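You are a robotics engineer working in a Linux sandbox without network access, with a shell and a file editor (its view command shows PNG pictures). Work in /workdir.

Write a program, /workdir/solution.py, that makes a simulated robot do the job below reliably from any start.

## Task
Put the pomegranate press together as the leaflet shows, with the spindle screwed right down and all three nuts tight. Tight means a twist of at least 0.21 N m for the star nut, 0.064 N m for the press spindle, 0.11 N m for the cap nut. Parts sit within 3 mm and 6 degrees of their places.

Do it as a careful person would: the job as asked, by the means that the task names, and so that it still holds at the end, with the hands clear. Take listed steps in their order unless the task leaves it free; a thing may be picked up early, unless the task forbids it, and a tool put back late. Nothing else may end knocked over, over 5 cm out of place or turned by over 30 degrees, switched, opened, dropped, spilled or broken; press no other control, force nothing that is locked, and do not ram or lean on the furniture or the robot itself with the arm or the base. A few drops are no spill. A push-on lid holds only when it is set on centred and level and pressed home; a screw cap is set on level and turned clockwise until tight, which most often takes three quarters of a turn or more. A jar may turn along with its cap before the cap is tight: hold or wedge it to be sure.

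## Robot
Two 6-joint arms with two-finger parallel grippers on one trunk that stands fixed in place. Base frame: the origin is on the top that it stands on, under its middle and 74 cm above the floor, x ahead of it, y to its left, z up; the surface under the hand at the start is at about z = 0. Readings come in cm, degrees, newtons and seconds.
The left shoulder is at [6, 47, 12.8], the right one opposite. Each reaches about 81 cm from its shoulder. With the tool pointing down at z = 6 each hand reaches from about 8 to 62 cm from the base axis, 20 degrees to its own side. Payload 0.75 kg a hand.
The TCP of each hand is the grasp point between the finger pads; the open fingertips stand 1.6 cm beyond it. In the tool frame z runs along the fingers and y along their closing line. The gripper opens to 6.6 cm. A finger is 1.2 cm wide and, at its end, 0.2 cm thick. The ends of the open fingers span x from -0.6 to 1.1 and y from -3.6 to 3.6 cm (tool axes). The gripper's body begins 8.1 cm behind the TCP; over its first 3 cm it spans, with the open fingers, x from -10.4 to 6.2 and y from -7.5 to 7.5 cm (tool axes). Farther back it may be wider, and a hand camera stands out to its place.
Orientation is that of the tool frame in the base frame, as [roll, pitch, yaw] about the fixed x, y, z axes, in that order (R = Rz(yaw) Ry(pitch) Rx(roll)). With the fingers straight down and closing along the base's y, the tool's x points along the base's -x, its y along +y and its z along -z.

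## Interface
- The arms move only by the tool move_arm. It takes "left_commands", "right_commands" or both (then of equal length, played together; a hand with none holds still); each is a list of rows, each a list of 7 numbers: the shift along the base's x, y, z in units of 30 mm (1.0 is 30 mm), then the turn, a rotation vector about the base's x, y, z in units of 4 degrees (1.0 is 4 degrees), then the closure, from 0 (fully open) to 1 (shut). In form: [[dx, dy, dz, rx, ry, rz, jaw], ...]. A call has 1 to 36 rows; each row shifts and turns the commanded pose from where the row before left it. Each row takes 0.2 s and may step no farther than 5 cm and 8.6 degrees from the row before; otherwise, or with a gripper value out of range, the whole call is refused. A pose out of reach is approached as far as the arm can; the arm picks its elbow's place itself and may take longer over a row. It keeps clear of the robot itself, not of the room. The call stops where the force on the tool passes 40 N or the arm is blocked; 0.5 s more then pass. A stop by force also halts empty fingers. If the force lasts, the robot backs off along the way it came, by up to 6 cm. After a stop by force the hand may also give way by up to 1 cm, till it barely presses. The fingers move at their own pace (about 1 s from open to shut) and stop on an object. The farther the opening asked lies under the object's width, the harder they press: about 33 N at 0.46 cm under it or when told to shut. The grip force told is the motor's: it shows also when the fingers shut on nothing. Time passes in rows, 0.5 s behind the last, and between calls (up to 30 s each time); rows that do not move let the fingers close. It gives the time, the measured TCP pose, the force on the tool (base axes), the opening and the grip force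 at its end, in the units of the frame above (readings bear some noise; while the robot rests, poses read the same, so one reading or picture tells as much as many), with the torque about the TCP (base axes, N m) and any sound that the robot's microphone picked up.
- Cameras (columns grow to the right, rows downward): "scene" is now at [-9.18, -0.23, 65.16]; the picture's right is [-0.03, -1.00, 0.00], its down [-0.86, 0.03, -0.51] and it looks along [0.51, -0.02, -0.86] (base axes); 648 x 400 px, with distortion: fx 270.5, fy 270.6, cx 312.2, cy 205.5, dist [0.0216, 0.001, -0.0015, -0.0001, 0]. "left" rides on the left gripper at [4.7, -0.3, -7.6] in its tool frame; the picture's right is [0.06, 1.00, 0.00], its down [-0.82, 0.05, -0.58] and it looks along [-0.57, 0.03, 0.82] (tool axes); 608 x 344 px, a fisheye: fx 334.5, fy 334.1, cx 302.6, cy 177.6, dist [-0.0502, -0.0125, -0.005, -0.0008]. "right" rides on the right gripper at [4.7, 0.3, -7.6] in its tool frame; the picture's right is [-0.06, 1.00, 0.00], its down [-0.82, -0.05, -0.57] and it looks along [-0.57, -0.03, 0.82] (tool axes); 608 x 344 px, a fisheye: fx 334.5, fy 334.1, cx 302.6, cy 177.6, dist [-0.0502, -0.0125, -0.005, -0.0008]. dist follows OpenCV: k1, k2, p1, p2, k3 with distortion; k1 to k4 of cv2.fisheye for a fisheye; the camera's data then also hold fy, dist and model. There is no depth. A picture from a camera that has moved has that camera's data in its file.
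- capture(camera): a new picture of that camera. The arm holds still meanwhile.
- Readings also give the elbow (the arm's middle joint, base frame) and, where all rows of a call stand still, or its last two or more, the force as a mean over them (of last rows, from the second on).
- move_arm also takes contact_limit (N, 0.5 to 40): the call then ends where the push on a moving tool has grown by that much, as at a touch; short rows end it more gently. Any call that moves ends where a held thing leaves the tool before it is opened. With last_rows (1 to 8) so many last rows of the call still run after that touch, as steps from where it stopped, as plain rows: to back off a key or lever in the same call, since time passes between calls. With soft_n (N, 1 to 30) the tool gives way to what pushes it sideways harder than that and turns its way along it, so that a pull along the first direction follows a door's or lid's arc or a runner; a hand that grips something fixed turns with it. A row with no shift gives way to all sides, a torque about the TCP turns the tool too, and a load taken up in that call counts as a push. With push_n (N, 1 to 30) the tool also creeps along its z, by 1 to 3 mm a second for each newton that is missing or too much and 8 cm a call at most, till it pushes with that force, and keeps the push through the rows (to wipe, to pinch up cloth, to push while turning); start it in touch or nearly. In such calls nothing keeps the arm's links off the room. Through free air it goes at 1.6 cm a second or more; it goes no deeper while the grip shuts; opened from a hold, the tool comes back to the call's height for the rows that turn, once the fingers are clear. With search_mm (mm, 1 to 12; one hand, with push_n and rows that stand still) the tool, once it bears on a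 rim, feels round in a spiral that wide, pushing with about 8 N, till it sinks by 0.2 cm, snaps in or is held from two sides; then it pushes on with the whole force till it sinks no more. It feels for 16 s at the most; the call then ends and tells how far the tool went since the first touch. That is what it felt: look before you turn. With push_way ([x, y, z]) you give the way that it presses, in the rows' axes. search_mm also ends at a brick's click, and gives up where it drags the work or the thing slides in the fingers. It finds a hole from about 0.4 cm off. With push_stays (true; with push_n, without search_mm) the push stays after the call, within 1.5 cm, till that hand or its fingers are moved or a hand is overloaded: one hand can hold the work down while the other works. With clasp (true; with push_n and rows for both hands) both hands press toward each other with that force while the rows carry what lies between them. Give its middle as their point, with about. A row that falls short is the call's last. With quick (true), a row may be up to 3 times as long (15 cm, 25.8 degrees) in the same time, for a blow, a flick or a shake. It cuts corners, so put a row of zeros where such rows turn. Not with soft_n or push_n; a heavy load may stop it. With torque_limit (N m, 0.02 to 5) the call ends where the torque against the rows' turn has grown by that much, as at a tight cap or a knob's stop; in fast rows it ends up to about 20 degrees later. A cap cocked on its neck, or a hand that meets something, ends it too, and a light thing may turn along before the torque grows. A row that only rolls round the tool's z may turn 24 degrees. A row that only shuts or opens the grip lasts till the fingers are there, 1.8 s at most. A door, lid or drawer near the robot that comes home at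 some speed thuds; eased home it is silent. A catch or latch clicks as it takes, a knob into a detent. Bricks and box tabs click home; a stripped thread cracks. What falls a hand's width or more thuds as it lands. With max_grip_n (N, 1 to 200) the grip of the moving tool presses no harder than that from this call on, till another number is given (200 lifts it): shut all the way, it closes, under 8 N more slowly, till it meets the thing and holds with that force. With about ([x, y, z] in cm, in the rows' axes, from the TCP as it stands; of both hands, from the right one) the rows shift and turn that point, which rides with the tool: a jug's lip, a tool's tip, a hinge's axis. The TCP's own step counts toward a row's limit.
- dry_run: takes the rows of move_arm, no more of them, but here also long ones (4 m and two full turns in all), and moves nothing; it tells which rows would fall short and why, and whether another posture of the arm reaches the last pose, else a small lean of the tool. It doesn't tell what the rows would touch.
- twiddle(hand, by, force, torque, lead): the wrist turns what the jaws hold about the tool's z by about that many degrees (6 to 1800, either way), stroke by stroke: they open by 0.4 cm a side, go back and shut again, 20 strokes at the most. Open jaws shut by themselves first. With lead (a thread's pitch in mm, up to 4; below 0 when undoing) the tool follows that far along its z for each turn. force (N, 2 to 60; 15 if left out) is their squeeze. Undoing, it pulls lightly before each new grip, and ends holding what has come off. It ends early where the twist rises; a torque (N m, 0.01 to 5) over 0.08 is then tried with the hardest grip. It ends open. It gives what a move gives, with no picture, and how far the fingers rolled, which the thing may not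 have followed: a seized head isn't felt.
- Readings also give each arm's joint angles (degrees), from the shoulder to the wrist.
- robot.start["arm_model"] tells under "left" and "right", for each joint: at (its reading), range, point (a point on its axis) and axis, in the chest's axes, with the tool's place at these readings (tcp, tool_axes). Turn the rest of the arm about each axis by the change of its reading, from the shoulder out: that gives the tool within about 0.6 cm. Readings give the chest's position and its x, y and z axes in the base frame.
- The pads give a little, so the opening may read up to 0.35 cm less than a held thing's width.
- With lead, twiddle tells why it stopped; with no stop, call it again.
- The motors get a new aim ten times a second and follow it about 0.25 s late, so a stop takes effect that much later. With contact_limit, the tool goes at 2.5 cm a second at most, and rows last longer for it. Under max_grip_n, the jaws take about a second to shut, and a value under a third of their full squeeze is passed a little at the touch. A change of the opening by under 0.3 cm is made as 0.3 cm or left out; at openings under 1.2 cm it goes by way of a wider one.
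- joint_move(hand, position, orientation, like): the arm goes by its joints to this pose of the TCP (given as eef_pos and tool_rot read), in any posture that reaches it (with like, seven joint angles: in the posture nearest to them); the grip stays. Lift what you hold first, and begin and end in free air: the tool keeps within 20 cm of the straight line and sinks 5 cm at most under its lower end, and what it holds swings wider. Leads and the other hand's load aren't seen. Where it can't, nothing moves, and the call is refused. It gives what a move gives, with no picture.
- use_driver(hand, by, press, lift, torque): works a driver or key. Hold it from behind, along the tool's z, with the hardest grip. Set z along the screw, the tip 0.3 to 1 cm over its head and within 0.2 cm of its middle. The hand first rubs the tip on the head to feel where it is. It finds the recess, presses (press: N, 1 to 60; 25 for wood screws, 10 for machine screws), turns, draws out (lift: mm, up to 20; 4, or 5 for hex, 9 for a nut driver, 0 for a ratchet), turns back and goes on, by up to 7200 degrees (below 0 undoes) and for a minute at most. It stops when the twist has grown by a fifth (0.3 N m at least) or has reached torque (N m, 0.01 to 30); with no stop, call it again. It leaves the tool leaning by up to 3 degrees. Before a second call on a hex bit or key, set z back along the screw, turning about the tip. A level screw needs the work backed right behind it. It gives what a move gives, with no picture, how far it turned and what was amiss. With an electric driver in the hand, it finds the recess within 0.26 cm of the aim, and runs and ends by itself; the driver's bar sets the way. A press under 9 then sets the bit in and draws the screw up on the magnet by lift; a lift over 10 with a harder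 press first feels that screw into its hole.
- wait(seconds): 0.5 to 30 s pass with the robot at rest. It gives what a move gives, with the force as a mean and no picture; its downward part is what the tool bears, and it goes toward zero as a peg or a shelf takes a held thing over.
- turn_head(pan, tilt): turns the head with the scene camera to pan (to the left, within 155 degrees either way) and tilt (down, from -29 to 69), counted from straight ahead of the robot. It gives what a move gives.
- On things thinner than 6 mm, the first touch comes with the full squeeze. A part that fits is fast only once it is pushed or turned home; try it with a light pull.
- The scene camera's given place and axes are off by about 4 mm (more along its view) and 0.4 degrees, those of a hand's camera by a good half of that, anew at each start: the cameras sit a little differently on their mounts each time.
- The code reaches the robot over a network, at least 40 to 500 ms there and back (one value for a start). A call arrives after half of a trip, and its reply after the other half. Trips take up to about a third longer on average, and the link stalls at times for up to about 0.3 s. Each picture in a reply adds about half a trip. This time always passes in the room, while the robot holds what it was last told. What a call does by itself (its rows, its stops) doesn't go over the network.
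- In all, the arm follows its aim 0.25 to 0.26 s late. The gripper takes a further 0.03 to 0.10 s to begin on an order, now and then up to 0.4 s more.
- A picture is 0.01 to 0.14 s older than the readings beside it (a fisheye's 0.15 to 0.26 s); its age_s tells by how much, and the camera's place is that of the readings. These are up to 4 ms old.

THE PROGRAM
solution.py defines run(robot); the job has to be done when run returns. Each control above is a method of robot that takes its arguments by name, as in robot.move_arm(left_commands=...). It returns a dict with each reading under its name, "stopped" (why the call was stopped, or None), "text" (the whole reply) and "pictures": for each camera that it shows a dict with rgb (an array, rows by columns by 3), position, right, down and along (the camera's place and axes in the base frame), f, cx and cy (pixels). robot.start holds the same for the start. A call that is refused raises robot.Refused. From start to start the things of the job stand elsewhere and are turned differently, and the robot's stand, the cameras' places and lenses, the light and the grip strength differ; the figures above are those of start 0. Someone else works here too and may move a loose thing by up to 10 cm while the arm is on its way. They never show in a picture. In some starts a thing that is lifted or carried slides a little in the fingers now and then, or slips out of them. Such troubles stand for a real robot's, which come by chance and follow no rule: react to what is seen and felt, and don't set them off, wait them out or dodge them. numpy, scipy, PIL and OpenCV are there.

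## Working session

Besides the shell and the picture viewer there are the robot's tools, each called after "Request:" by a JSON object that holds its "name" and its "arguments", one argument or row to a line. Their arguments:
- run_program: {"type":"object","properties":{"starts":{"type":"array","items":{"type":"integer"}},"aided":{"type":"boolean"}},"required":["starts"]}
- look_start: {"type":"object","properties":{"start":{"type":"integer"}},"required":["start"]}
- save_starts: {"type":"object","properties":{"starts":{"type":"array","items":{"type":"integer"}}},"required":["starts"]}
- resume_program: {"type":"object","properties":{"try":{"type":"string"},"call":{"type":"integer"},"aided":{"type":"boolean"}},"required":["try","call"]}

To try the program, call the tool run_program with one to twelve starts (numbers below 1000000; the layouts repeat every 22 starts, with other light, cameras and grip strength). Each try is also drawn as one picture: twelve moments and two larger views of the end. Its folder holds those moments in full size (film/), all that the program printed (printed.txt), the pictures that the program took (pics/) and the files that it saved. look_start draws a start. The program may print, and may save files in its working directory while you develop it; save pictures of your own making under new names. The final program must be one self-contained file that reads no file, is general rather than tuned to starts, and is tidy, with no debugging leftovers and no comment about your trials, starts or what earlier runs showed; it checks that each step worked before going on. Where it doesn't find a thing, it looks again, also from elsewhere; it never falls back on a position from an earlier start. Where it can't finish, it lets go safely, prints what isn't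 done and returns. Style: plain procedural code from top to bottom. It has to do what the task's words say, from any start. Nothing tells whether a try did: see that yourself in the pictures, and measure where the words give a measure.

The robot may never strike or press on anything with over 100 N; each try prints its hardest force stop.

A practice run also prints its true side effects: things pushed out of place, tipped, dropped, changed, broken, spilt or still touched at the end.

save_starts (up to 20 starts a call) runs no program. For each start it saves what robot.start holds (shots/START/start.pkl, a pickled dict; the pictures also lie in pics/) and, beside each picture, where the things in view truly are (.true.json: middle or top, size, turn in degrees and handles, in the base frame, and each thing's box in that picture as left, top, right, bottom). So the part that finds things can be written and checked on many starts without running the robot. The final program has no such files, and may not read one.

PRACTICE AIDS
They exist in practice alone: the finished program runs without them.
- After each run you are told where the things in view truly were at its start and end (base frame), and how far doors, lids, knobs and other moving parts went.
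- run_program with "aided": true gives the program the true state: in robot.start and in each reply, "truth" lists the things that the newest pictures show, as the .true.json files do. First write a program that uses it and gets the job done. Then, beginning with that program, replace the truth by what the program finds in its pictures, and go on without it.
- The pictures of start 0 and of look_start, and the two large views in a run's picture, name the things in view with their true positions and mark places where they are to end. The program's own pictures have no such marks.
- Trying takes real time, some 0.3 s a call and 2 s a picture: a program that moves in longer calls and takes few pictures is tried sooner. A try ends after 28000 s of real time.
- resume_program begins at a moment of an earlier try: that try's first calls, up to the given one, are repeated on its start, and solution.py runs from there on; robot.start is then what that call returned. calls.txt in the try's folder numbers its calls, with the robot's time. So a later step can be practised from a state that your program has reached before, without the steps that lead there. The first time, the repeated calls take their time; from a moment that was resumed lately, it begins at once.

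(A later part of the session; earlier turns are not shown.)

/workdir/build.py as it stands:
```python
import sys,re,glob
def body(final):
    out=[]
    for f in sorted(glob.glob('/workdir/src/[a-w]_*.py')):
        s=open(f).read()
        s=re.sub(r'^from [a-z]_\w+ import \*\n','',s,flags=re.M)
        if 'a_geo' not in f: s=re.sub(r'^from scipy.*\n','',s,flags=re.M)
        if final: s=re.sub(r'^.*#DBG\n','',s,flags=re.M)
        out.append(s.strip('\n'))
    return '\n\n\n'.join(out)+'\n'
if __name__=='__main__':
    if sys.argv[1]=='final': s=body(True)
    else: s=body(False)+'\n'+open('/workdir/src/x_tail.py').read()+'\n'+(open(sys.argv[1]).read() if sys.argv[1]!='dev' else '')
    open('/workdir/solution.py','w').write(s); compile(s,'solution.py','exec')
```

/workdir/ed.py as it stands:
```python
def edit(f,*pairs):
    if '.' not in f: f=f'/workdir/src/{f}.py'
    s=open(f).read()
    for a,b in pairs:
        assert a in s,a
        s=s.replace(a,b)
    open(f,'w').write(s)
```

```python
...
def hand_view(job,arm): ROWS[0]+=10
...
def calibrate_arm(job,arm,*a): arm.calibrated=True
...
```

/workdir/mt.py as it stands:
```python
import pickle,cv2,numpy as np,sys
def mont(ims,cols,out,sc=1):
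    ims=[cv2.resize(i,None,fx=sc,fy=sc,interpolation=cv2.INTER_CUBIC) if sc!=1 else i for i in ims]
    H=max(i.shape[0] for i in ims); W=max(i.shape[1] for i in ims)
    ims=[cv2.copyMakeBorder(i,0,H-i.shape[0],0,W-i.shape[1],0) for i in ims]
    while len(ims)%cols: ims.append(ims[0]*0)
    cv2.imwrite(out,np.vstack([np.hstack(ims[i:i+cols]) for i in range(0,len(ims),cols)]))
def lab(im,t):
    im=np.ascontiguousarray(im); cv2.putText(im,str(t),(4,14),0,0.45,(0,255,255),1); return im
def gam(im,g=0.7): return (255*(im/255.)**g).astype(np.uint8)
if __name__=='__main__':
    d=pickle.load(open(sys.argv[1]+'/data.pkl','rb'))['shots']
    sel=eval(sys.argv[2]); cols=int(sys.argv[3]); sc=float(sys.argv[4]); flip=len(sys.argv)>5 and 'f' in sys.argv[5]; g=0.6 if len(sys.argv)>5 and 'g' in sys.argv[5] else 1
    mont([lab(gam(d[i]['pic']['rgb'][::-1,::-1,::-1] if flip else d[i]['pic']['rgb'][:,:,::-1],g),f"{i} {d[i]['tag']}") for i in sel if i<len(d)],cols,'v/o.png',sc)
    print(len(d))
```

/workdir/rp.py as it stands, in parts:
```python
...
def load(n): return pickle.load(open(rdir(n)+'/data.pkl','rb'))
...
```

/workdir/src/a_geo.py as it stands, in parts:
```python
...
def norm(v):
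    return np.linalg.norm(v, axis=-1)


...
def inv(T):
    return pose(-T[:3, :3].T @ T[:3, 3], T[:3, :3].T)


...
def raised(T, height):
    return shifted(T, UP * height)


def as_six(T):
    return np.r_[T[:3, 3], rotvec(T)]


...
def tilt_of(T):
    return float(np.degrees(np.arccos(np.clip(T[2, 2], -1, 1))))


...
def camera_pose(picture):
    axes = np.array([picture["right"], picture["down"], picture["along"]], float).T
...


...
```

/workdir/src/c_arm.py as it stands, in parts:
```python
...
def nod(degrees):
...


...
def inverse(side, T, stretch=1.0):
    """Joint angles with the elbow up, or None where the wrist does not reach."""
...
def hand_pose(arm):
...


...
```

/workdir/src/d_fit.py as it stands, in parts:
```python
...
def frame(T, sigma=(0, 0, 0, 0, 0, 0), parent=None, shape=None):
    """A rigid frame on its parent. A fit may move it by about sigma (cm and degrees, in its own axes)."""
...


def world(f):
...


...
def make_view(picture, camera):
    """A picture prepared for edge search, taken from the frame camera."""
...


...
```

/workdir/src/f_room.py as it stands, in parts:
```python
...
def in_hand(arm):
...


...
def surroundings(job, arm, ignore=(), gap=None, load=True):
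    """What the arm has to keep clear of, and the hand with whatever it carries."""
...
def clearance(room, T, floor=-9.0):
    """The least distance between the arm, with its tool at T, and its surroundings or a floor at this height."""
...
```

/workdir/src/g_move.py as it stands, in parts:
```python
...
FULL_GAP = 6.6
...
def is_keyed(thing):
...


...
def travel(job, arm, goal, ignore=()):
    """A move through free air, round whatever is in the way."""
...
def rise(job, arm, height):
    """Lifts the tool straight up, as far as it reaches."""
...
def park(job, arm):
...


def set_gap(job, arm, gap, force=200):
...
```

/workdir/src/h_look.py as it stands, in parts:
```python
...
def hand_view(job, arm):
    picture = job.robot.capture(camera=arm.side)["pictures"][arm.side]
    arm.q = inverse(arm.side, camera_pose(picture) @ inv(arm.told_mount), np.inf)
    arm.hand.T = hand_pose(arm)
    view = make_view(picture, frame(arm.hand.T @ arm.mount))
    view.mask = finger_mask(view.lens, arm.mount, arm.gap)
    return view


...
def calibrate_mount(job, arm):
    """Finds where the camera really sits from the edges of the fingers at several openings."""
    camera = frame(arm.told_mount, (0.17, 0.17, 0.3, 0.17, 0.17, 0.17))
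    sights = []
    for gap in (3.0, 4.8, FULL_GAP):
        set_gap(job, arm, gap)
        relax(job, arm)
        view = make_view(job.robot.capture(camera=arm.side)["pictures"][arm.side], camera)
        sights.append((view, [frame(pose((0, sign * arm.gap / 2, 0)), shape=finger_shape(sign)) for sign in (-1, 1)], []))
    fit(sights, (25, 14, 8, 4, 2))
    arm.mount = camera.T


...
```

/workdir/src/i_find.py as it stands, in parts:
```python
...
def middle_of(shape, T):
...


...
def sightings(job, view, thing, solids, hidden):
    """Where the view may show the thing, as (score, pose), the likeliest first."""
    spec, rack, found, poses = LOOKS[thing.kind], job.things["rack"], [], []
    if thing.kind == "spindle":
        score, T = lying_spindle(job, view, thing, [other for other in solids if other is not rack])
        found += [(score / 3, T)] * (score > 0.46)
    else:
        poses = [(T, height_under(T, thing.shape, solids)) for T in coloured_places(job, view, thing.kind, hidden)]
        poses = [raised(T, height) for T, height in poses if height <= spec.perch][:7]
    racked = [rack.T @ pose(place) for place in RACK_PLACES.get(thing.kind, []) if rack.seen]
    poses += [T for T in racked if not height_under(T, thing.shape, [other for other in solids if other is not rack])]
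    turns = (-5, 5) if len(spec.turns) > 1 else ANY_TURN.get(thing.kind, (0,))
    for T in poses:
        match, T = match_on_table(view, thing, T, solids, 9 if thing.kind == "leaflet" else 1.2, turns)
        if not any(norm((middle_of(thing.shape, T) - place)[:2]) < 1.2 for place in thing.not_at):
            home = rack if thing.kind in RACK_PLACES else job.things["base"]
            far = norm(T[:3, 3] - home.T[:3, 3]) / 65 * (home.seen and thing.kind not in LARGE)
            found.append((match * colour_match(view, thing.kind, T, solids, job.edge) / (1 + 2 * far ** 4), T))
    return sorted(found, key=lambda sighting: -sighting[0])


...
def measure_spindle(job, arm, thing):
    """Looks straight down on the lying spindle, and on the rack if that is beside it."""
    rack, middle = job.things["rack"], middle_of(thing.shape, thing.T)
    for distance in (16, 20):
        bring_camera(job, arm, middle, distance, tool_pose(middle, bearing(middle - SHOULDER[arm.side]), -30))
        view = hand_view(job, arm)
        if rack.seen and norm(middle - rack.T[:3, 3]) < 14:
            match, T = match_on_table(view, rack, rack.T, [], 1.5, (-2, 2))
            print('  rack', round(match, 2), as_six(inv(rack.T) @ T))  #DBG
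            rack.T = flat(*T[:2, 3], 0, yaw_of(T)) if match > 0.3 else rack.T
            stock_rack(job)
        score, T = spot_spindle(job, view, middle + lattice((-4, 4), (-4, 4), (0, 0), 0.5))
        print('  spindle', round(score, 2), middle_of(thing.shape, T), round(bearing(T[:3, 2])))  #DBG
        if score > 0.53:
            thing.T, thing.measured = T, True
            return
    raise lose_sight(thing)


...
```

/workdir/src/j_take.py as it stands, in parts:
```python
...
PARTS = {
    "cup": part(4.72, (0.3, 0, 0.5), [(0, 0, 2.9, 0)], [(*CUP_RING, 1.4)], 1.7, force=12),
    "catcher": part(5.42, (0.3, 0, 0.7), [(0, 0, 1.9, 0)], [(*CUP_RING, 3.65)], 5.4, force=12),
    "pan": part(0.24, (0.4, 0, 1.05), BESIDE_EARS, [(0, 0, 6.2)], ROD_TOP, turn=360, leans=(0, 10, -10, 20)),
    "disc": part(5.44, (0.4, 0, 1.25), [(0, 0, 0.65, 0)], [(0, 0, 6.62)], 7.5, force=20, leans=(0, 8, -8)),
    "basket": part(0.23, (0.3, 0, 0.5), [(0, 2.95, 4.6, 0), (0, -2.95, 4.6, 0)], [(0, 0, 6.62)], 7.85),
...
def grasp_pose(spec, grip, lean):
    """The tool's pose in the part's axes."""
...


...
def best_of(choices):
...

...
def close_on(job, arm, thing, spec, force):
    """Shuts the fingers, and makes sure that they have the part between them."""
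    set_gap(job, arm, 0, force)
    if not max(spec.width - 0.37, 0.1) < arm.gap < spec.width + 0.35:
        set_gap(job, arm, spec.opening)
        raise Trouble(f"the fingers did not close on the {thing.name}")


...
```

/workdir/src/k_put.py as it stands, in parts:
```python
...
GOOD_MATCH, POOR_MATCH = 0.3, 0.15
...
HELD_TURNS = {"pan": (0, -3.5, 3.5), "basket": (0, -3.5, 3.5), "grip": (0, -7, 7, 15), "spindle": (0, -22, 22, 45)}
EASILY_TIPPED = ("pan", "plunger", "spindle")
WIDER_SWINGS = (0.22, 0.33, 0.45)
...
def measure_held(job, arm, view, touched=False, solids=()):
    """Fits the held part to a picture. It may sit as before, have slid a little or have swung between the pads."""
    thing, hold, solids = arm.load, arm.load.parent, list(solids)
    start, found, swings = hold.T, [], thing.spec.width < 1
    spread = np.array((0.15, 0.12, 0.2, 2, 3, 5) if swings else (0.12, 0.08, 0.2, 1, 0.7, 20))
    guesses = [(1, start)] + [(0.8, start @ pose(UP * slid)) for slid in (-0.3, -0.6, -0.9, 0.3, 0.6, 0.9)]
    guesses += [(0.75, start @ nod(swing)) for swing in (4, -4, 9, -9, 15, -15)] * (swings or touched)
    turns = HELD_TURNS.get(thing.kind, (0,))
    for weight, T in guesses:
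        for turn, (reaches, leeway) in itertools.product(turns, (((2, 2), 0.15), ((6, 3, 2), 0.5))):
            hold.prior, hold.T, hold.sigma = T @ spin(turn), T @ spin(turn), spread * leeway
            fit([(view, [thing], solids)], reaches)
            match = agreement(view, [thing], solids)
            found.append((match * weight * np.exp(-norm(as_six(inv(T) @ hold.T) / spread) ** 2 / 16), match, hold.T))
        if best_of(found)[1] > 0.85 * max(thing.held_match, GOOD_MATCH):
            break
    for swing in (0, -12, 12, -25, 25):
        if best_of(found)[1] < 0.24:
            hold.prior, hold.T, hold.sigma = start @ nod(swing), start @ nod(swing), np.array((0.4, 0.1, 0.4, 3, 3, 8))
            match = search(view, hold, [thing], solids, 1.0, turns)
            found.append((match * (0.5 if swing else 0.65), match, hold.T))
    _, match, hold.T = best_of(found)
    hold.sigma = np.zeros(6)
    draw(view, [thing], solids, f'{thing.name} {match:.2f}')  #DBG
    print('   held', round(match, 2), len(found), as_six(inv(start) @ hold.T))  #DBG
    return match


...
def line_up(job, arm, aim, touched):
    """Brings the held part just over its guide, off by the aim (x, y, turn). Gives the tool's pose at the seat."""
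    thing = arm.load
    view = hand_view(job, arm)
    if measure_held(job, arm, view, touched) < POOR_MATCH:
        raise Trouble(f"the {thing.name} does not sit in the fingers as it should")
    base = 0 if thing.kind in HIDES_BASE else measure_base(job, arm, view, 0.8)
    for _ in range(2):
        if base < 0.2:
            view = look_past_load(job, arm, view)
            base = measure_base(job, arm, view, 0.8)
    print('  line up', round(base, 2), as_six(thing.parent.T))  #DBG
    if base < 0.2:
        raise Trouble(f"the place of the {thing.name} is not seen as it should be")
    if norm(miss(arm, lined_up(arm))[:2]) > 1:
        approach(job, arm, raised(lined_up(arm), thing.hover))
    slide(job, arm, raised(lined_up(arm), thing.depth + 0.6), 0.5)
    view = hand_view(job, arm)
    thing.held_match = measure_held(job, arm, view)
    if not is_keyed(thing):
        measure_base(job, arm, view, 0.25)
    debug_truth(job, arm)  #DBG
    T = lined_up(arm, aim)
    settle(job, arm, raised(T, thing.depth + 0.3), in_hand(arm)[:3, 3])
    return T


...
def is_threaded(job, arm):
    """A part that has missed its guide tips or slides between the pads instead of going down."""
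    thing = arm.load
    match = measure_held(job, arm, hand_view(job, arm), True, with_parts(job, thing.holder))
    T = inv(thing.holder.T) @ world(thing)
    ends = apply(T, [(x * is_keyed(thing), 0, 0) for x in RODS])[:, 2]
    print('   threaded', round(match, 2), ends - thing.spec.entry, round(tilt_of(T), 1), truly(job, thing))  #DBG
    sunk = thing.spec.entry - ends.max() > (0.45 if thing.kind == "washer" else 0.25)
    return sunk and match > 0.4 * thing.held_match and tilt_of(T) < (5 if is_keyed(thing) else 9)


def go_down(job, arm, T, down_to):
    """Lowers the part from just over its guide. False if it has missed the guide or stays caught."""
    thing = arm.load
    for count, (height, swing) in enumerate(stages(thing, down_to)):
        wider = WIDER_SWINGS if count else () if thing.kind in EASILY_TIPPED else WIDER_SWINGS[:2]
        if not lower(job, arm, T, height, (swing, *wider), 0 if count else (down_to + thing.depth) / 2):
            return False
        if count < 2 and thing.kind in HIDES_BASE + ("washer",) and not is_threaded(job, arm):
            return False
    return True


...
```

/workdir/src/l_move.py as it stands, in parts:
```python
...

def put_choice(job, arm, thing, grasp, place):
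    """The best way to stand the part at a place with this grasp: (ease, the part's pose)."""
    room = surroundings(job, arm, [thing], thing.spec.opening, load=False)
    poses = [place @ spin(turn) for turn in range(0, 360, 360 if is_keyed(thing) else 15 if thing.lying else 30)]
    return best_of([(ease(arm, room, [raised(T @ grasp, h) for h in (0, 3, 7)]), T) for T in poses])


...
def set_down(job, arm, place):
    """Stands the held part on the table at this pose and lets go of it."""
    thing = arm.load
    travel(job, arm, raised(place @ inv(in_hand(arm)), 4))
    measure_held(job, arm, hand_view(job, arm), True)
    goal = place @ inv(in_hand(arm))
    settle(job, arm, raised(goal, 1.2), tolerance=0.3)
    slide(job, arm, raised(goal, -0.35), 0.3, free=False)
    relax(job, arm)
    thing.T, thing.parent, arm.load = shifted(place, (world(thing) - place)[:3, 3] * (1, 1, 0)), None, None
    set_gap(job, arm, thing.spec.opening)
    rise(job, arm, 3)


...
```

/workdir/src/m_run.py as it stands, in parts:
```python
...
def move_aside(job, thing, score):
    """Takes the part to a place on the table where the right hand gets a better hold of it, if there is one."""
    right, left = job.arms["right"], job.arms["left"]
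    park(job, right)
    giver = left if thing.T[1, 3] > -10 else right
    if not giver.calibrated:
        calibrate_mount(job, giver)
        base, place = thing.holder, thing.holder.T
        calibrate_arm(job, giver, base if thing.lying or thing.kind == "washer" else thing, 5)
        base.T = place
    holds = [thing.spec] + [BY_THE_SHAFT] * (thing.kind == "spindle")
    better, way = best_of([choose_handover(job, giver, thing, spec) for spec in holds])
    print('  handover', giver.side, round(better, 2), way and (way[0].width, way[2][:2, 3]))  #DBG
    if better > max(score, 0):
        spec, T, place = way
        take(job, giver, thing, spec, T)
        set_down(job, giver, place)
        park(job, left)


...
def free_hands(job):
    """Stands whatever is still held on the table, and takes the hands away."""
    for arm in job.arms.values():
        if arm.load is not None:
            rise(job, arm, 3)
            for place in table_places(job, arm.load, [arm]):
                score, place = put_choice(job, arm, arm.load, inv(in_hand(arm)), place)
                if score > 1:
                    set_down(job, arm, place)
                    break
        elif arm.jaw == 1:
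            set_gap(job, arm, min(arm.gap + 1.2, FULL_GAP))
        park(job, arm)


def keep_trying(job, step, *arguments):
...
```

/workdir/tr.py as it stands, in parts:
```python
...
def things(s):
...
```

```bash
cd /workdir && for d in runs/02[5-9]_start* runs/03[02]_start*; do grep -hE "^  spindle" $d/log.txt 2>/dev/null | awk -v d=$d '$2<0.6{print d, $0}'; done | grep -v 174 | head -50; sed -n 1,97p src/x_tail.py
```

```text
runs/027_start121   spindle 0.57 [ 65.02 -24.66   1.3 ] -125
runs/027_start121   spindle 0.3 [ 47.23 -41.34   2.08] 92
runs/027_start121   spindle 0.34 [ 47.21 -39.03   2.08] -69
runs/027_start121   spindle 0.37 [ 69.54 -56.73   1.3 ] 177
runs/027_start121   spindle 0.37 [ 69.17 -56.66   1.3 ] 177
runs/027_start121   spindle 0.34 [ 66.   -23.78   1.3 ] -20
runs/027_start121   spindle 0.43 [ 65.23 -23.32   1.3 ] -27
runs/027_start121   spindle 0.52 [ 66.57 -24.14   1.3 ] -29
runs/027_start121   spindle 0.59 [ 66.97 -24.27   1.3 ] -33
runs/027_start121   spindle 0.36 [ 66.83 -24.94   1.3 ] -9
runs/027_start121   spindle 0.33 [ 65.47 -24.06   1.3 ] 175
runs/027_start121   spindle 0.38 [ 66.97 -24.88   1.3 ] -9
runs/027_start121   spindle 0.34 [ 66.96 -24.91   1.3 ] -13
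runs/027_start121   spindle 0.36 [ 63.36 -23.98   1.3 ] 175
runs/027_start122   spindle 0.52 [ 44.55 -37.49   2.08] 118
runs/027_start122   spindle 0.54 [ 44.61 -37.43   2.08] 118
runs/027_start130   spindle 0.4 [ 60.23 -35.21   1.3 ] 0
runs/030_start133   spindle 0.38 [ 47.37 -45.37   2.08] 164
runs/030_start133   spindle 0.41 [ 48.39 -45.7    2.08] 154
runs/030_start135   spindle 0.46 [ 63.86 -30.82   1.3 ] 95
runs/030_start135   spindle 0.47 [ 63.92 -30.76   1.3 ] 94
runs/030_start135   spindle 0.45 [ 64.05 -30.81   1.3 ] 85
runs/030_start135   spindle 0.5 [ 63.5 -30.5   1.3] 103
runs/030_start135   spindle 0.41 [ 63.92 -30.75   1.3 ] 95
runs/030_start135   spindle 0.46 [ 63.75 -30.57   1.3 ] 97
runs/030_start135   spindle 0.43 [ 63.68 -30.45   1.3 ] 105
runs/030_start135   spindle 0.51 [ 63.98 -30.56   1.3 ] 91
runs/030_start135   spindle 0.44 [ 63.98 -30.44   1.3 ] 92
runs/030_start135   spindle 0.4 [ 63.53 -30.63   1.3 ] 110
runs/030_start135   spindle 0.41 [ 63.79 -30.56   1.3 ] 95
runs/030_start135   spindle 0.4 [ 63.75 -30.44   1.3 ] 98
import pickle, os, sys, time, numpy as np
np.set_printoptions(precision=2,suppress=True,linewidth=250)
np.set_printoptions(legacy='1.25')
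NAMES={'press base':'base','juice cup':'cup','seed catcher':'catcher','juice pan':'pan','drain disc':'disc','press basket':'basket','press plunger':'plunger','spacer tube':'tube','crossbar':'bar','washer':'washer','star nut':'star','press spindle':'spindle','hand grip':'grip','cap nut':'cap'}
def truth_pose(o):
    k=NAMES[o['name']]; c=np.array(o['centre']); T=flat(*c,o['yaw'])@pose(R=rot((o['tilt'],0,0)))
    return T@pose((0,{'base':3.4,'pan':1.58}.get(k,0),-o['size'][2]/2))
def truth_things(truth):
    out={}
    for o in truth or []:
        if o['name'] in NAMES:
            k=NAMES[o['name']]; n=k
            if k in('tube','washer','star'): n=k+(' 2' if k+' 1' in out else ' 1')
            out[n]=truth_pose(o)
    return out
class Spy:
    "records calls and pictures"
    def __init__(s,robot): s.r=robot; s.start=robot.start; s.Refused=robot.Refused; s.log=[]; s.n=0; s.last=robot.start; s.truth=robot.start.get('truth'); s.known=truth_things(s.truth); s.job=None; os.makedirs('shots',exist_ok=True)
    def __getattr__(s,name):
        def call(**kw):
            if s.last.get('time',0)>CAP[0]: raise SystemError('dev time cap')
            r=getattr(s.r,name)(**kw)
            if 'time' in r and 'left_eef_pos' in r: s.last=r
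            for c,p in (r.get('pictures') or {}).items():
                s.truth=r.get('truth'); s.known.update(truth_things(s.truth)); p=dict(p); p['rgb']=cv2.imencode('.jpg',p['rgb'],[1,97,cv2.IMWRITE_JPEG_SAMPLING_FACTOR,0x111111])[1]
                pickle.dump(dict(cam=c,pic=p,truth=r.get('truth'),call=len(s.log)+1,job=frozen(s.job),state={k:v for k,v in s.last.items() if k not in('pictures','text','truth')}),open(f'shots/{s.n:03d}.pkl','wb')); s.n+=1; SHOT[0]=s.n-1
            s.log.append((name,kw,{k:v for k,v in r.items() if k not in('pictures','truth')}))
            extra=[l for l in r.get('text','').split('\n') if any(w in l for w in ('sound','heard','thud','crack','click'))] if name!='capture' else []
            if (r.get('stopped') and 'torque_limit' not in kw) or extra: print('  !!',len(s.log),name,r.get('stopped'),extra)
            return r
        return call
    def save(s,**extra): pickle.dump(dict(log=s.log,**extra),open('data.pkl','wb'))
SHOT=[0]; CAP=[3100]
def debug_trouble(job,th=None):
    if th is None: return
    B=job.robot.known.get('base'); n=len(job.robot.log); open(f'state_t{n}.pkl','wb').write(frozen(job))
    print('  ? call',n,'shot',SHOT[0],'t',job.reply.get('time'),'est',world(th)[:3,3],[(P[:3,3].round(1).tolist(),round(tilt_of(P))) for m,P in job.robot.known.items() if m.split()[0]==th.kind])
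def frozen(job):
    if job is None: return None
    r,rep=job.robot,job.reply; job.robot=None; job.reply={k:v for k,v in rep.items() if k not in('pictures','truth')}
    for t in job.things.values(): t.shape=None
    b=pickle.dumps(job); job.robot,job.reply=r,rep
    for t in job.things.values(): t.shape=SHAPES[t.kind]
    return b
def thaw(b,robot=None):
    job=pickle.loads(b); job.robot=robot; vars(job).setdefault('wall',68.)
    for t in job.things.values():
        t.shape=SHAPES[t.kind]
        vars(t).setdefault('failed',[]); vars(t).setdefault('measured',False); t.holder=job.things['base']
        if hasattr(t,'spec'): t.spec=PARTS.get('lying '*t.lying+t.kind,PARTS[t.kind]); t.hover=t.depth+(2.8 if is_keyed(t) else 1.8); vars(t).setdefault('held_match',1.)
    if robot is not None: robot.job=job
    return job
def mark(job,name):
    open(f'state_{name}.pkl','wb').write(frozen(job)); print(f'== {name} call {len(job.robot.log)} shot {SHOT[0]} t={job.reply.get("time")}',flush=True)
def restore(robot,run,name): return thaw(open(f'/workdir/runs/{run}/state_{name}.pkl','rb').read(),robot)

_search=search
def draw(view,bodies,solids,tag):
    if not view.lens.fisheye: return
    im=cv2.resize((255*(view.rgb[:,:,::-1]/255.)**.75).astype(np.uint8),None,fx=1.5,fy=1.5,interpolation=cv2.INTER_CUBIC) if not hasattr(view,'im') else view.im
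    for b in bodies:
        e=visible_edges(view,b,list(bodies)+list(solids))
        if not len(e.index): continue
        find_edges(e,2); w=edge_errors(e,1.0)[2]
        for p,ww in zip(e.pixels,w): cv2.circle(im,tuple(np.round(((p+.5)*1.5-.5)*16).astype(int)),16,(0,255,0) if ww>.15 else (255,0,255),-1,cv2.LINE_AA,4)
    if not hasattr(view,'im'): view.no=SHOT[0]; view.tag=''
    view.im=im; view.tag+=tag+' '; o=im[::-1,::-1].copy(); cv2.putText(o,f'{view.no} {view.tag}',(4,16),0,.6,(0,255,255),1)
    os.makedirs('fits',exist_ok=True); cv2.imwrite(f'fits/{view.no:03d}.jpg',o,[1,85])
def search(view,body,bodies,solids,*a,**k):
    m=_search(view,body,bodies,solids,*a,**k); draw(view,bodies,solids,f"{getattr(bodies[0],'name','')} {m:.2f}"); return m
def nearest_true(job,th):
    T=truth_things(job.robot.truth); B=job.robot.known.get('base'); est=inv(job.things['base'].T)@world(th)
    c=[inv(B)@P for n,P in T.items() if n.split()[0]==th.kind and B is not None]
    return (min(c,key=lambda P:norm(P[:3,3]-est[:3,3])) if c else None),est
def truly(job,th):
    P,est=nearest_true(job,th); B=job.robot.known.get('base')
    return '' if P is None else f'| true {P[:3,3]} tilt {tilt_of(P):.0f} yaw {yaw_of(P):.0f} base {as_six(B)[[0,1,5]].round(1)}'
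def debug_truth(job,arm):
    th=arm.load; P,est=nearest_true(job,th)
    if P is not None:
        mid=(0,0,th.shape.corners[:,2].max()/2)
        print('  est-true (mid)',apply(est,mid)-apply(P,mid),'tilt',round(tilt_of(est),1),round(tilt_of(P),1),'yaw',round(wrap(yaw_of(est)-yaw_of(P),180),1) if is_keyed(th) else '')
_new_job=new_job; _run=run
def new_job(robot):
    job=_new_job(robot)
    if isinstance(robot,Spy): robot.job=job
    return job
def logged(f,robot):
    "runs f with prints going to log.txt; only a digest is printed"
    import io,contextlib,traceback
    robot=Spy(robot)
    with open('log.txt','w',buffering=1) as out, contextlib.redirect_stdout(out):
        try: f(robot)
        except Exception: print('CRASH',traceback.format_exc()[-900:])
    robot.save(); L=open('log.txt').read().split('\n'); last=[l for l in L if l.startswith('==')][-1:]
    print(last,[l[:70] for l in L if l.startswith(('Trouble','CRASH','Not','The'))][:8])
def run(robot): logged(_run,robot)
```

```bash
cd /workdir && grep -nE "spindle|Trouble|^  \? " runs/030_start135/log.txt | cut -c1-170 | head -30; cat fm.py; grep -c . runs/030_start135/log.txt
```

```text
1:  survey {'disc': 0.54, 'catcher': 0.53, 'basket': 0.33, 'plunger': 0.34, 'grip': 0.36, 'cap': 0.37, 'cup': 0.38, 'star 1': 0.42, 'star 2': 0.42} ['spindle']
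3:  sweep ['spindle'] {}
4:  sweep ['spindle'] {}
5:  sweep ['spindle'] {'spindle': 0.18}
6:  spindle 0.65 [ 64.19 -29.04   1.3 ] -124
86:Trouble: the disc is not where it was seen.
87:  ? call 202 shot 49 t 477.4 est [18.34  4.5  -0.01] [([12.3, 3.9, 0.0], 0)]
315:  spindle 0.67 [ 64.32 -28.89   1.3 ] -126
321:Trouble: the spindle slipped out of the fingers.
322:  ? call 743 shot 149 t 1768.6 est [ 58.41 -18.32   0.  ] [([60.2, -26.5, 1.3], 90)]
323:  survey {'grip': 0.54, 'cap': 0.57} ['spindle']
324:  sweep ['spindle'] {}
325:  sweep ['spindle'] {'spindle': 0.25}
326:  spindle 0.46 [ 63.86 -30.82   1.3 ] 95
327:  spindle 0.47 [ 63.92 -30.76   1.3 ] 94
328:  sweep ['spindle'] {}
329:  sweep ['spindle'] {}
330:  sweep ['spindle'] {}
331:  sweep ['spindle'] {}
332:  sweep ['spindle'] {}
333:  sweep ['spindle'] {}
334:  sweep ['spindle'] {}
335:  sweep ['spindle'] {}
336:  sweep ['spindle'] {}
337:  sweep ['spindle'] {}
338:  sweep ['spindle'] {}
339:  sweep ['spindle'] {}
340:  sweep ['spindle'] {}
341:  sweep ['spindle'] {}
342:  sweep ['spindle'] {}
import sys,cv2,glob
from mt import mont
a=sys.argv[1].split(',');run=glob.glob(f'runs/{int(a[0]):03d}_start'+(a[1] if len(a)>1 else '*'))[0]; sel=eval(sys.argv[2]); cols=int(sys.argv[3]) if len(sys.argv)>3 else 2; sc=float(sys.argv[4]) if len(sys.argv)>4 else .75
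ims=[cv2.imread(f'{run}/fits/{i:03d}.jpg') for i in sel]; ims=[i for i in ims if i is not None]
mont([cv2.resize(i,None,fx=sc,fy=sc,interpolation=cv2.INTER_AREA) for i in ims],cols,'v/o.png')
545
```

```bash
cd /workdir && sed -n 343,545p runs/030_start135/log.txt | grep -vE "sweep \['spindle'\] \{\}" | cut -c1-170 | head -30; cat rp.py; python - <<'E'
import pickle,cv2,numpy as np
from mt import mont
ims=[]
for i in (152,153,154,155):
    s=pickle.load(open(f'runs/030_start135/shots/{i:03d}.pkl','rb')); im=cv2.imdecode(s['pic']['rgb'],1)[::-1,::-1,::-1]; ims.append(np.ascontiguousarray(im))
    print(i,s['cam'],[(o['centre'],o['yaw'],o['tilt']) for o in s['truth'] or [] if 'spindle' in o['name']])
ims=[cv2.resize(i,(608,344)) for i in ims]
mont(ims,2,'v/o.png')
E
```

```text
Trouble: the spindle is not to be found.
  ? call 812 shot 180 t 1981.9 est [ 64.19 -34.87   1.3 ] [([63.2, -34.6, 1.3], 90)]
  survey {'grip': 0.53, 'cap': 0.57} ['spindle']
  sweep ['spindle'] {'spindle': 0.24}
  spindle 0.45 [ 64.05 -30.81   1.3 ] 85
  spindle 0.5 [ 63.5 -30.5   1.3] 103
Trouble: the spindle is not to be found.
  ? call 880 shot 211 t 2199.0 est [ 64.21 -34.86   1.3 ] [([63.2, -34.6, 1.3], 90)]
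  survey {'cap': 0.5, 'grip': 0.53} ['spindle']
  sweep ['spindle'] {'spindle': 0.24}
  spindle 0.41 [ 63.92 -30.75   1.3 ] 95
  spindle 0.46 [ 63.75 -30.57   1.3 ] 97
Trouble: the spindle is not to be found.
  ? call 949 shot 242 t 2417.9 est [ 64.13 -34.86   1.3 ] [([63.2, -34.6, 1.3], 90)]
  survey {'cap': 0.53, 'grip': 0.54} ['spindle']
  sweep ['spindle'] {'spindle': 0.24}
  spindle 0.43 [ 63.68 -30.45   1.3 ] 105
  spindle 0.51 [ 63.98 -30.56   1.3 ] 91
Trouble: the spindle is not to be found.
  ? call 1016 shot 273 t 2635.8 est [ 64.21 -34.87   1.3 ] [([63.2, -34.6, 1.3], 90)]
  survey {'cap': 0.45, 'grip': 0.53} ['spindle']
  sweep ['spindle'] {'spindle': 0.24}
  spindle 0.44 [ 63.98 -30.44   1.3 ] 92
  spindle 0.4 [ 63.53 -30.63   1.3 ] 110
Trouble: the spindle is not to be found.
  ? call 1087 shot 304 t 2855.0 est [ 64.21 -34.87   1.3 ] [([63.2, -34.6, 1.3], 90)]
  survey {'cap': 0.49, 'grip': 0.53} ['spindle']
  sweep ['spindle'] {'spindle': 0.24}
  spindle 0.41 [ 63.79 -30.56   1.3 ] 95
  spindle 0.4 [ 63.75 -30.44   1.3 ] 98
import sys,pickle,glob
exec(open('/workdir/build.py').read().split("if __name__")[0])
exec(body(False)); exec(open('/workdir/src/x_tail.py').read())
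def rdir(n): return glob.glob(f'/workdir/runs/{n:03d}_*' if isinstance(n,int) else f'/workdir/runs/{n[0]:03d}_start{n[1]}')[0]
def load(n): return pickle.load(open(rdir(n)+'/data.pkl','rb'))
def state(n,name): return thaw(open(rdir(n)+f'/state_{name}.pkl','rb').read())
def shot(n,i):
    "job (as it was when the picture was taken), view and record of a recorded picture"
    s=pickle.load(open(rdir(n)+f'/shots/{i:03d}.pkl','rb')); p=s['pic']; p['rgb']=cv2.imdecode(p['rgb'],1); job=thaw(s['job'])
    job.robot=Record(capture=lambda camera:{'pictures':{camera:p}},truth=s['truth'],known=truth_things(s['truth']))
    v=make_view(p,frame(shifted(camera_pose(p),job.head_shift))) if s['cam']=='scene' else hand_view(job,job.arms[s['cam']])
    return job,v,s
from mt import mont
def over(view,bodies,solids=(),sc=1.5,crop=False,tag=''):
    im=cv2.resize((255*(view.rgb[:,:,::-1]/255.)**.75).astype(np.uint8),None,fx=sc,fy=sc,interpolation=cv2.INTER_CUBIC); P=[]
    for b in bodies:
        e=visible_edges(view,b,list(bodies)+list(solids))
        if not len(e.index): continue
        find_edges(e,2); w=edge_errors(e,1.0)[2]; P.append((e.pixels+.5)*sc-.5)
        for p,ww in zip(P[-1],w): cv2.circle(im,tuple(np.round(p*16).astype(int)),16,(0,255,0) if ww>.15 else (255,0,255),-1,cv2.LINE_AA,4)
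    if crop and P:
        P=np.vstack(P); a=np.maximum(P.min(0)-25,0).astype(int); b=(P.max(0)+25).astype(int); im=im[a[1]:b[1],a[0]:b[0]]
    im=im[::-1,::-1].copy() if view.lens.fisheye else im
    cv2.putText(im,str(tag),(4,16),0,.6,(0,255,255),1); return im
def dimfit(sights,P,Sg,reaches=(4,3,2,2,1.5)):
    "bodies with .make(P) are rebuilt; frames with sigma are free"
    keys=list(Sg); P0=dict(P); free=[]
    for view,bodies,_ in sights:
        for f in chain(view.camera)+[g for b in bodies for g in chain(b)]:
            if f.sigma.any() and not any(f is g for g in free): free.append(f)
    allb={id(b):b for _,bs,os_ in sights for b in bs+os_ if hasattr(b,'make')}
    sigma=np.r_[np.maximum(np.concatenate([f.sigma for f in free]),1e-5),[Sg[k] for k in keys]]
    for reach in reaches:
      for tol in reach*np.array([.6,.4]):
        made={}
        for b in allb.values():
            if b.make not in made: made[b.make]=[b.make(P)]+[b.make({**P,k:P[k]+.01}) for k in keys]
            b.shape=made[b.make][0]
        H=np.diag(sigma**-2.); pull=H@np.r_[np.concatenate([as_six(inv(f.prior)@f.T) for f in free]),[P[k]-P0[k] for k in keys]]
        for view,bodies,others in sights:
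            for b in bodies:
                e=visible_edges(view,b,bodies+others)
                if not len(e.index): continue
                find_edges(e,reach); placed,err,w,g=edge_errors(e,tol); J=edge_jacobian(e,placed,g,free); K=np.zeros((len(err),len(keys)))
                if hasattr(b,'make'):
                    T=world(b); eye=apply(inv(T),world(view.camera)[:3,3])
                    for j,sh in enumerate(made[b.make][1:]): K[:,j]=(((edges_seen_from(sh,eye)[0][e.index]-e.points)@T[:3,:3].T)*g).sum(1)/.01
                J=np.c_[J,K]; W=J.T*w/tol**2; H+=W@J; pull+=W@err
        st=np.linalg.solve(H,-pull)
        for i,f in enumerate(free): f.T=f.T@from_six(st[6*i:6*i+6])
        for j,k in enumerate(keys): P[k]+=st[6*len(free)+j]
    sd=np.sqrt(np.diag(np.linalg.inv(H)))[6*len(free):]
    print({k:f'{P[k]:.3f}~{s:.3f}' for k,s in zip(keys,sd)})
search=_search
152 right [([63.1, -30.5, 1.3], -178.0, 90)]
153 right [([63.1, -30.5, 1.3], -178.0, 90)]
154 right [([63.1, -30.5, 1.3], -178.0, 90)]
155 right [([63.1, -30.5, 1.3], -178.0, 90)]
```

View /workdir/v/o.png

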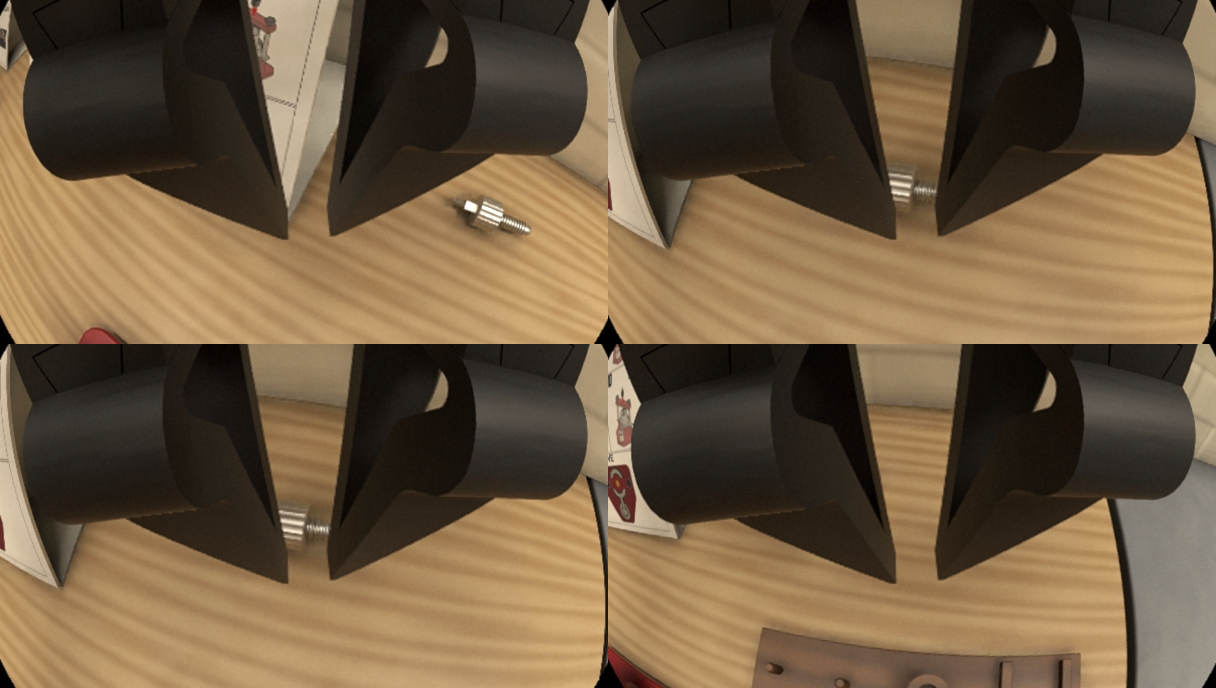

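```bash
cd /workdir && cp -r src old/src_033 && python - <<'E'
from ed import edit
edit('h_look',
("""    arm.q = inverse(arm.side, camera_pose(picture) @ inv(arm.told_mount), np.inf)
    arm.hand.T = hand_pose(arm)
    view = make_view(picture, frame(arm.hand.T @ arm.mount))""","""    view = make_view(picture, frame(hand_pose(arm) @ arm.mount))"""),
("camera = frame(arm.told_mount, (0.17, 0.17, 0.3, 0.17, 0.17, 0.17))","camera = frame(arm.told_mount, (0.2, 0.2, 0.3, 0.17, 0.17, 0.17))"))
edit('i_find',
("(score > 0.46)","(score > 0.42)"),
('''    """Looks straight down on the lying spindle, and on the rack if that is beside it."""
    rack, middle = job.things["rack"], middle_of(thing.shape, thing.T)
    for distance in (16, 20):''','''    """Looks straight down on the lying spindle, and on the rack if that is beside it. Faint finds count if they agree."""
    rack, middle = job.things["rack"], middle_of(thing.shape, thing.T)
    finds = [(0.5, thing.T)] * thing.measured
    for distance in (16, 20, 14):'''),
('''        if score > 0.53:
            thing.T, thing.measured = T, True
            return
''','''        support = [other for other, U in finds if norm(as_six(inv(T) @ U) / np.repeat((0.7, 12), 3)) < 1]
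        if score > 0.53 or score + max(support, default=0) > 0.79:
            thing.T, thing.measured = T, True
            return
        finds.append((score, T))
'''))
edit('j_take',
("    if not max(spec.width - 0.37, 0.1) < arm.gap < spec.width + 0.35:",
 "    if not max(spec.width - (0.6 if thing.kind == \"star\" else 0.37), 0.1) < arm.gap < spec.width + 0.35:"))
edit('k_put',
('''    start, found, swings = hold.T, [], thing.spec.width < 1
    spread = np.array((0.15, 0.12, 0.2, 2, 3, 5) if swings else (0.12, 0.08, 0.2, 1, 0.7, 20))
''','''    start, found, swings, flips = hold.T, [], thing.spec.width < 1, touched and thing.kind == "washer"
    spread = np.array((0.15, 0.12, 0.2, 2, 3, 5) if swings else (0.12, 0.08, 0.2, 1, 3 if flips else 0.7, 20))
'''),
('''    guesses += [(0.75, start @ nod(swing)) for swing in (4, -4, 9, -9, 15, -15)] * (swings or touched)
''','''    nods = range(-60, 61, 10) if flips else (4, -4, 9, -9, 15, -15) * (swings or touched)
    guesses += [(0.85 if flips else 0.75, start @ nod(swing)) for swing in nods]
'''),
("        if best_of(found)[1] > 0.85 * max(thing.held_match, GOOD_MATCH):","        if best_of(found)[1] > 0.85 * max(thing.held_match, GOOD_MATCH) and not flips:"),
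("    if measure_held(job, arm, view, touched) < POOR_MATCH:","    if measure_held(job, arm, view, touched) < POOR_MATCH or tilt_of(world(thing)) > 28:"),
('''    return sunk and match > 0.4 * thing.held_match and tilt_of(T) < (5 if is_keyed(thing) else 9)''',
'''    level = tilt_of(T) < (5 if is_keyed(thing) else 25 if thing.kind == "washer" else 9)
    return sunk and level and match > 0.4 * thing.held_match and arm.gap > 0.8 * arm.load_gap'''),
('''        wider = WIDER_SWINGS if count else () if thing.kind in EASILY_TIPPED else WIDER_SWINGS[:2]
''','''        if count:
            wider = WIDER_SWINGS[:1] if thing.kind == "washer" else WIDER_SWINGS
        else:
            wider = () if thing.kind in EASILY_TIPPED else WIDER_SWINGS[:2]
'''),
('''HIDES_BASE + ("washer",) and''','''HIDES_BASE + ("washer", "star") and'''),
('''EASILY_TIPPED = ("pan", "plunger", "spindle")''','''EASILY_TIPPED = ("pan", "plunger", "washer", "star", "spindle")'''))
edit('l_move',
('''def put_choice(job, arm, thing, grasp, place):
    """The best way to stand the part at a place with this grasp: (ease, the part's pose)."""
    room = surroundings(job, arm, [thing], thing.spec.opening, load=False)
''','''def put_grasp(thing, grasp):
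    """A washer is let go with the fingertips on the table, however it sits between them."""
    spec = PARTS["loose washer"]
    return grasp_pose(spec, spec.grips[0], 0) if thing.kind == "washer" else grasp


def put_choice(job, arm, thing, grasp, place):
    """The best way to stand the part at a place with this grasp: (ease, the part's pose)."""
    room, grasp = surroundings(job, arm, [thing], thing.spec.opening, load=False), put_grasp(thing, grasp)
'''),
('''    travel(job, arm, raised(place @ inv(in_hand(arm)), 4))
    measure_held(job, arm, hand_view(job, arm), True)
    goal = place @ inv(in_hand(arm))
''','''    travel(job, arm, raised(place @ put_grasp(thing, inv(in_hand(arm))), 4))
    measure_held(job, arm, hand_view(job, arm), True)
    goal = place @ put_grasp(thing, inv(in_hand(arm)))
'''))
edit('m_run',
('''        calibrate_arm(job, giver, base if thing.lying or thing.kind == "washer" else thing, 5)''',
'''        plain = not thing.lying and thing.kind != "washer" and thing.T[2, 3] < 0.5
        calibrate_arm(job, giver, thing if plain else base, 5)'''),
('''        elif arm.jaw == 1:
            set_gap(job, arm, min(arm.gap + 1.2, FULL_GAP))
        park(job, arm)''','''        elif arm.jaw == 1:
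            set_gap(job, arm, min(arm.gap + 1.2, FULL_GAP))
        if clearance(surroundings(job, arm), hand_pose(arm)) < 0.5:
            rise(job, arm, 3.5)
        park(job, arm)'''))
E
grep -n "told_mount" src/*.py; cat src/f_room.py; cat both.sh
```

```text
src/g_move.py:18:                  errors=np.zeros(12), told_mount=told, mount=told, calibrated=False, sag=np.array([0, 0.8, 0.3, 0, 0, 0]),
src/h_look.py:53:    camera = frame(arm.told_mount, (0.2, 0.2, 0.3, 0.17, 0.17, 0.17))
from c_arm import *
from d_fit import *
from e_parts import *
# ---------------------------------------------------------------- keeping clear of things

ROBOT_POSTS = [(0, 0, 6.5, 4), (-2, 0, 5, 70), (6, 47, 11.3, 15), (6, -47, 11.3, 15), (6, 47, 8, 18), (6, -47, 8, 18),
               (-8, 47, 10, 8), (-8, -47, 10, 8)]
CRUISE = 8.0


def lattice(x, y, z, step):
    axes = [np.linspace(a, b, int(np.ceil(abs(b - a) / step)) + 1) for a, b in (x, y, z)]
    return np.stack(np.meshgrid(*axes), -1).reshape(-1, 3)


def balls(points, radius):
    """Rows of x, y, z, the reach sideways and the reach downward."""
    return np.c_[points, np.full((len(points), 2), radius)]


HAND_BODY = np.vstack([balls(lattice((-2, 2), (-6.5, 6.5), (-10.5, -9.1), 1.7), 1.1),
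                       balls(lattice((-9, -3), (-1, 1), (-14, -10.9), 2.0), 1.5),
                       balls(lattice((3.6, 5.4), (-0.5, 0.5), (-9, -7.4), 1.0), 1.1),
                       balls(lattice((0, 0), (0, 0), (-21, -13), 2.7), 4.0)])
FINGER = balls(np.vstack([lattice((0.02 - 0.36 * back, 0.95 + 0.2 * back), (0.12, 0.12 + 0.43 * min(back, 7)),
                                  (1.55 - back, 1.55 - back), 0.5 + 0.15 * back)
                          for back in (0, 0.6, 1.3, 2.1, 3, 4, 5.2, 6.5, 8)]), 0.15)


def hand_balls(gap):
    finger = FINGER + (0, gap / 2, 0, 0, 0)
    return np.vstack([HAND_BODY, finger, finger * (1, -1, 1, 1, 1)])


def link_balls(side, q):
    upper, fore, _ = arm_links(side, q)
    return balls(np.r_[apply(upper, np.outer([12, 18, 24, 30.6], UP)), apply(fore, np.outer([6, 12, 18, 24, 30], UP))], 3.6)


def posts_of(thing):
    """Upright cylinders (x, y, radius, top) that enclose the thing."""
    T = world(thing)
    if tilt_of(T) < 20:
        return [(*apply(T, (x, y, top))[:2], radius, T[2, 3] + top) for x, y, radius, top in thing.shape.posts]
    return [(x, y, max(r0, r1), z + max(r0, r1)) for _, _, r0, z0, r1, z1 in thing.shape.skins if z1 > z0
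            for x, y, z in apply(T, np.outer(np.linspace(z0 + 0.3, z1 - 0.3, int(z1 - z0) + 2), UP))]


def with_parts(job, holder):
    return [holder] + [thing for thing in job.things.values() if thing.parent is holder]


def in_hand(arm):
    return inv(arm.hand.T) @ world(arm.load)


def load_balls(arm):
    shape, held = arm.load.shape, in_hand(arm)
    if tilt_of(world(arm.load)) > 20:
        return balls(apply(held, shape.corners), 0.3)
    return np.array([(*apply(held, (x, y, 0)), radius, 0.1) for x, y, radius, _ in shape.posts])


def surroundings(job, arm, ignore=(), gap=None, load=True):
    """What the arm has to keep clear of, and the hand with whatever it carries."""
    carried = [other.load for other in job.arms.values()]
    posts = ROBOT_POSTS + [post for thing in job.things.values() if thing.seen
                           and not any(thing is other for other in [*ignore, *carried]) for post in posts_of(thing)]
    other = job.arms["left" if arm.side == "right" else "right"]
    hand = hand_balls(arm.gap if gap is None else gap)
    if load and arm.load is not None:
        hand = np.r_[hand, load_balls(arm)]
    return Record(posts=np.array(posts + job.clutter), leaflet=job.things["leaflet"], wall=job.wall, hand=hand, side=arm.side,
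                  other=np.r_[link_balls(other.side, other.q), balls(apply(hand_pose(other), np.outer([-2, -9, -16], UP)), 8)])


def clearance(room, T, floor=-9.0):
    """The least distance between the arm, with its tool at T, and its surroundings or a floor at this height."""
    q = inverse(room.side, T)
    if q is None:
        return -9.0
    moving = np.r_[np.c_[apply(T, room.hand[:, :3]), room.hand[:, 3:]], link_balls(room.side, q)[4:]]
    x, y, z, radius, drop = moving.T
    low = z - drop
    posts = room.posts[room.posts[:, 3] > low.min() - 6]
    posts = posts[norm(posts[:, :2] - T[:2, 3]) - posts[:, 2] < norm(moving[:, :2] - T[:2, 3]).max() + 8]
    gaps = np.maximum(np.hypot(x[:, None] - posts[:, 0], y[:, None] - posts[:, 1]) - posts[:, 2] - radius[:, None],
                      low[:, None] - posts[:, 3])
    deep, aside, _ = apply(inv(room.leaflet.T), moving[:, :3]).T
    leaflet = np.max([0.5 * z - 0.866 * deep, np.abs(aside) - LEAFLET[1], z - LEAFLET[2]], axis=0) - radius
    coarse = moving[radius > 1]
    arms = norm(coarse[:, None, :3] - room.other[:, :3]) - coarse[:, 3:4] - room.other[:, 3] - 2
    return float(min(gaps.min(initial=10.0), leaflet.min(), (room.wall - x - radius).min(), low.min() - floor,
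                     low[drop > 1].min() - 0.5, arms.min()))


def joint_path(a, b):
    steps = max(np.abs(b - a) / (3, 3, 3, 6, 5, 6.5))
    return list(np.linspace(a, b, int(np.ceil(steps)) + 1)[1:])


def line_path(arm, start, goal, step=1.0):
    """Motor angles along a straight line of the tool, or None where the arm can't follow it."""
    turn = rotvec(goal @ inv(start))
    count = max(1, int(np.ceil(max(norm(goal[:3, 3] - start[:3, 3]) / step, norm(turn) / 4))))
    path = [motor_angles(arm, pose(start[:3, 3] + (goal - start)[:3, 3] * t, rot(turn * t) @ start[:3, :3]))
            for t in np.arange(1, count + 1) / count]
    if any(q is None for q in path) or not within_limits(path[-1]) or np.abs(np.diff(path, axis=0)).max(initial=0) > 40:
        return None
    return path


def is_free(arm, room, path, margin):
    order = sorted(range(len(path)), key=lambda k: k % 4)
    return all(clearance(room, true_pose(arm, path[k]), CRUISE - margin) > margin for k in order)


def ways_out(arm, room, T, margin):
    """Short paths from T up into free air, each a list of motor angles that begins at T."""
    first = motor_angles(arm, T)
    inward = unit((SHOULDER[arm.side] - T[:3, 3]) * (1, 1, 0))
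    ways = [[first]] if is_free(arm, room, [first], margin) else []
    usual = [(0, direction) for direction in (UP, -T[:3, 2], unit(UP + 0.5 * inward), unit(UP + 1.5 * inward))]
    for lift, direction in usual + [(lift, unit((*xy, 1.2))) for lift in (3, 9) for xy in circle(1, 6)]:
        if lift and len(ways) > 2:
            break
        way, least, kept = [first], clearance(room, T), -6
        for distance in np.arange(1.5, 27, 1.5):
            step = shifted(T, UP * min(distance, lift) + direction * max(distance - lift, 0))
            q = motor_angles(arm, step)
            room_left = clearance(room, step) if within_limits(q, -1.5) else -9
            if room_left < min(margin, least - 0.15):
                break
            way, least = way + [q], max(least, room_left)
            if distance >= kept + 6 and is_free(arm, room, [q], margin):
                ways.append(way)
                kept = distance
    return sorted(ways, key=len)


def plan(arm, room, goal, margin=1.8):
    """Motor angles that take the tool to the goal without touching anything, or None."""
    if not within_limits(motor_angles(arm, goal)):
        return None
    outs, ins = ways_out(arm, room, hand_pose(arm), margin), ways_out(arm, room, goal, margin)
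    pairs = sorted(((a, b) for a in outs for b in ins), key=lambda pair: len(pair[0]) + len(pair[1]))
    for out, back in pairs[:30] + pairs[30::3]:
        middle = joint_path(out[-1], back[-1])
        if is_free(arm, room, middle, margin):
            return out[1:] + middle + back[-2::-1]
    for out, back in pairs[::-7][:8]:
        for shoulder, elbow, pitch in ((-15, 85, 105), (-30, 90, 100), (0, 70, 90)):
            high = [np.array([q[0], shoulder, elbow, 0, pitch, q[5]]) for q in (out[-1], back[-1])]
            middle = joint_path(out[-1], high[0]) + joint_path(*high) + joint_path(high[1], back[-1])
            if is_free(arm, room, middle, margin):
                return out[1:] + middle + back[-2::-1]
    return None
(OMP_NUM_THREADS=1 python $1 'range(0,11)' $2 > v/a.txt 2>&1 & OMP_NUM_THREADS=1 python $1 'range(11,22)' $2 > v/b.txt 2>&1; wait); cat v/a.txt v/b.txt
```

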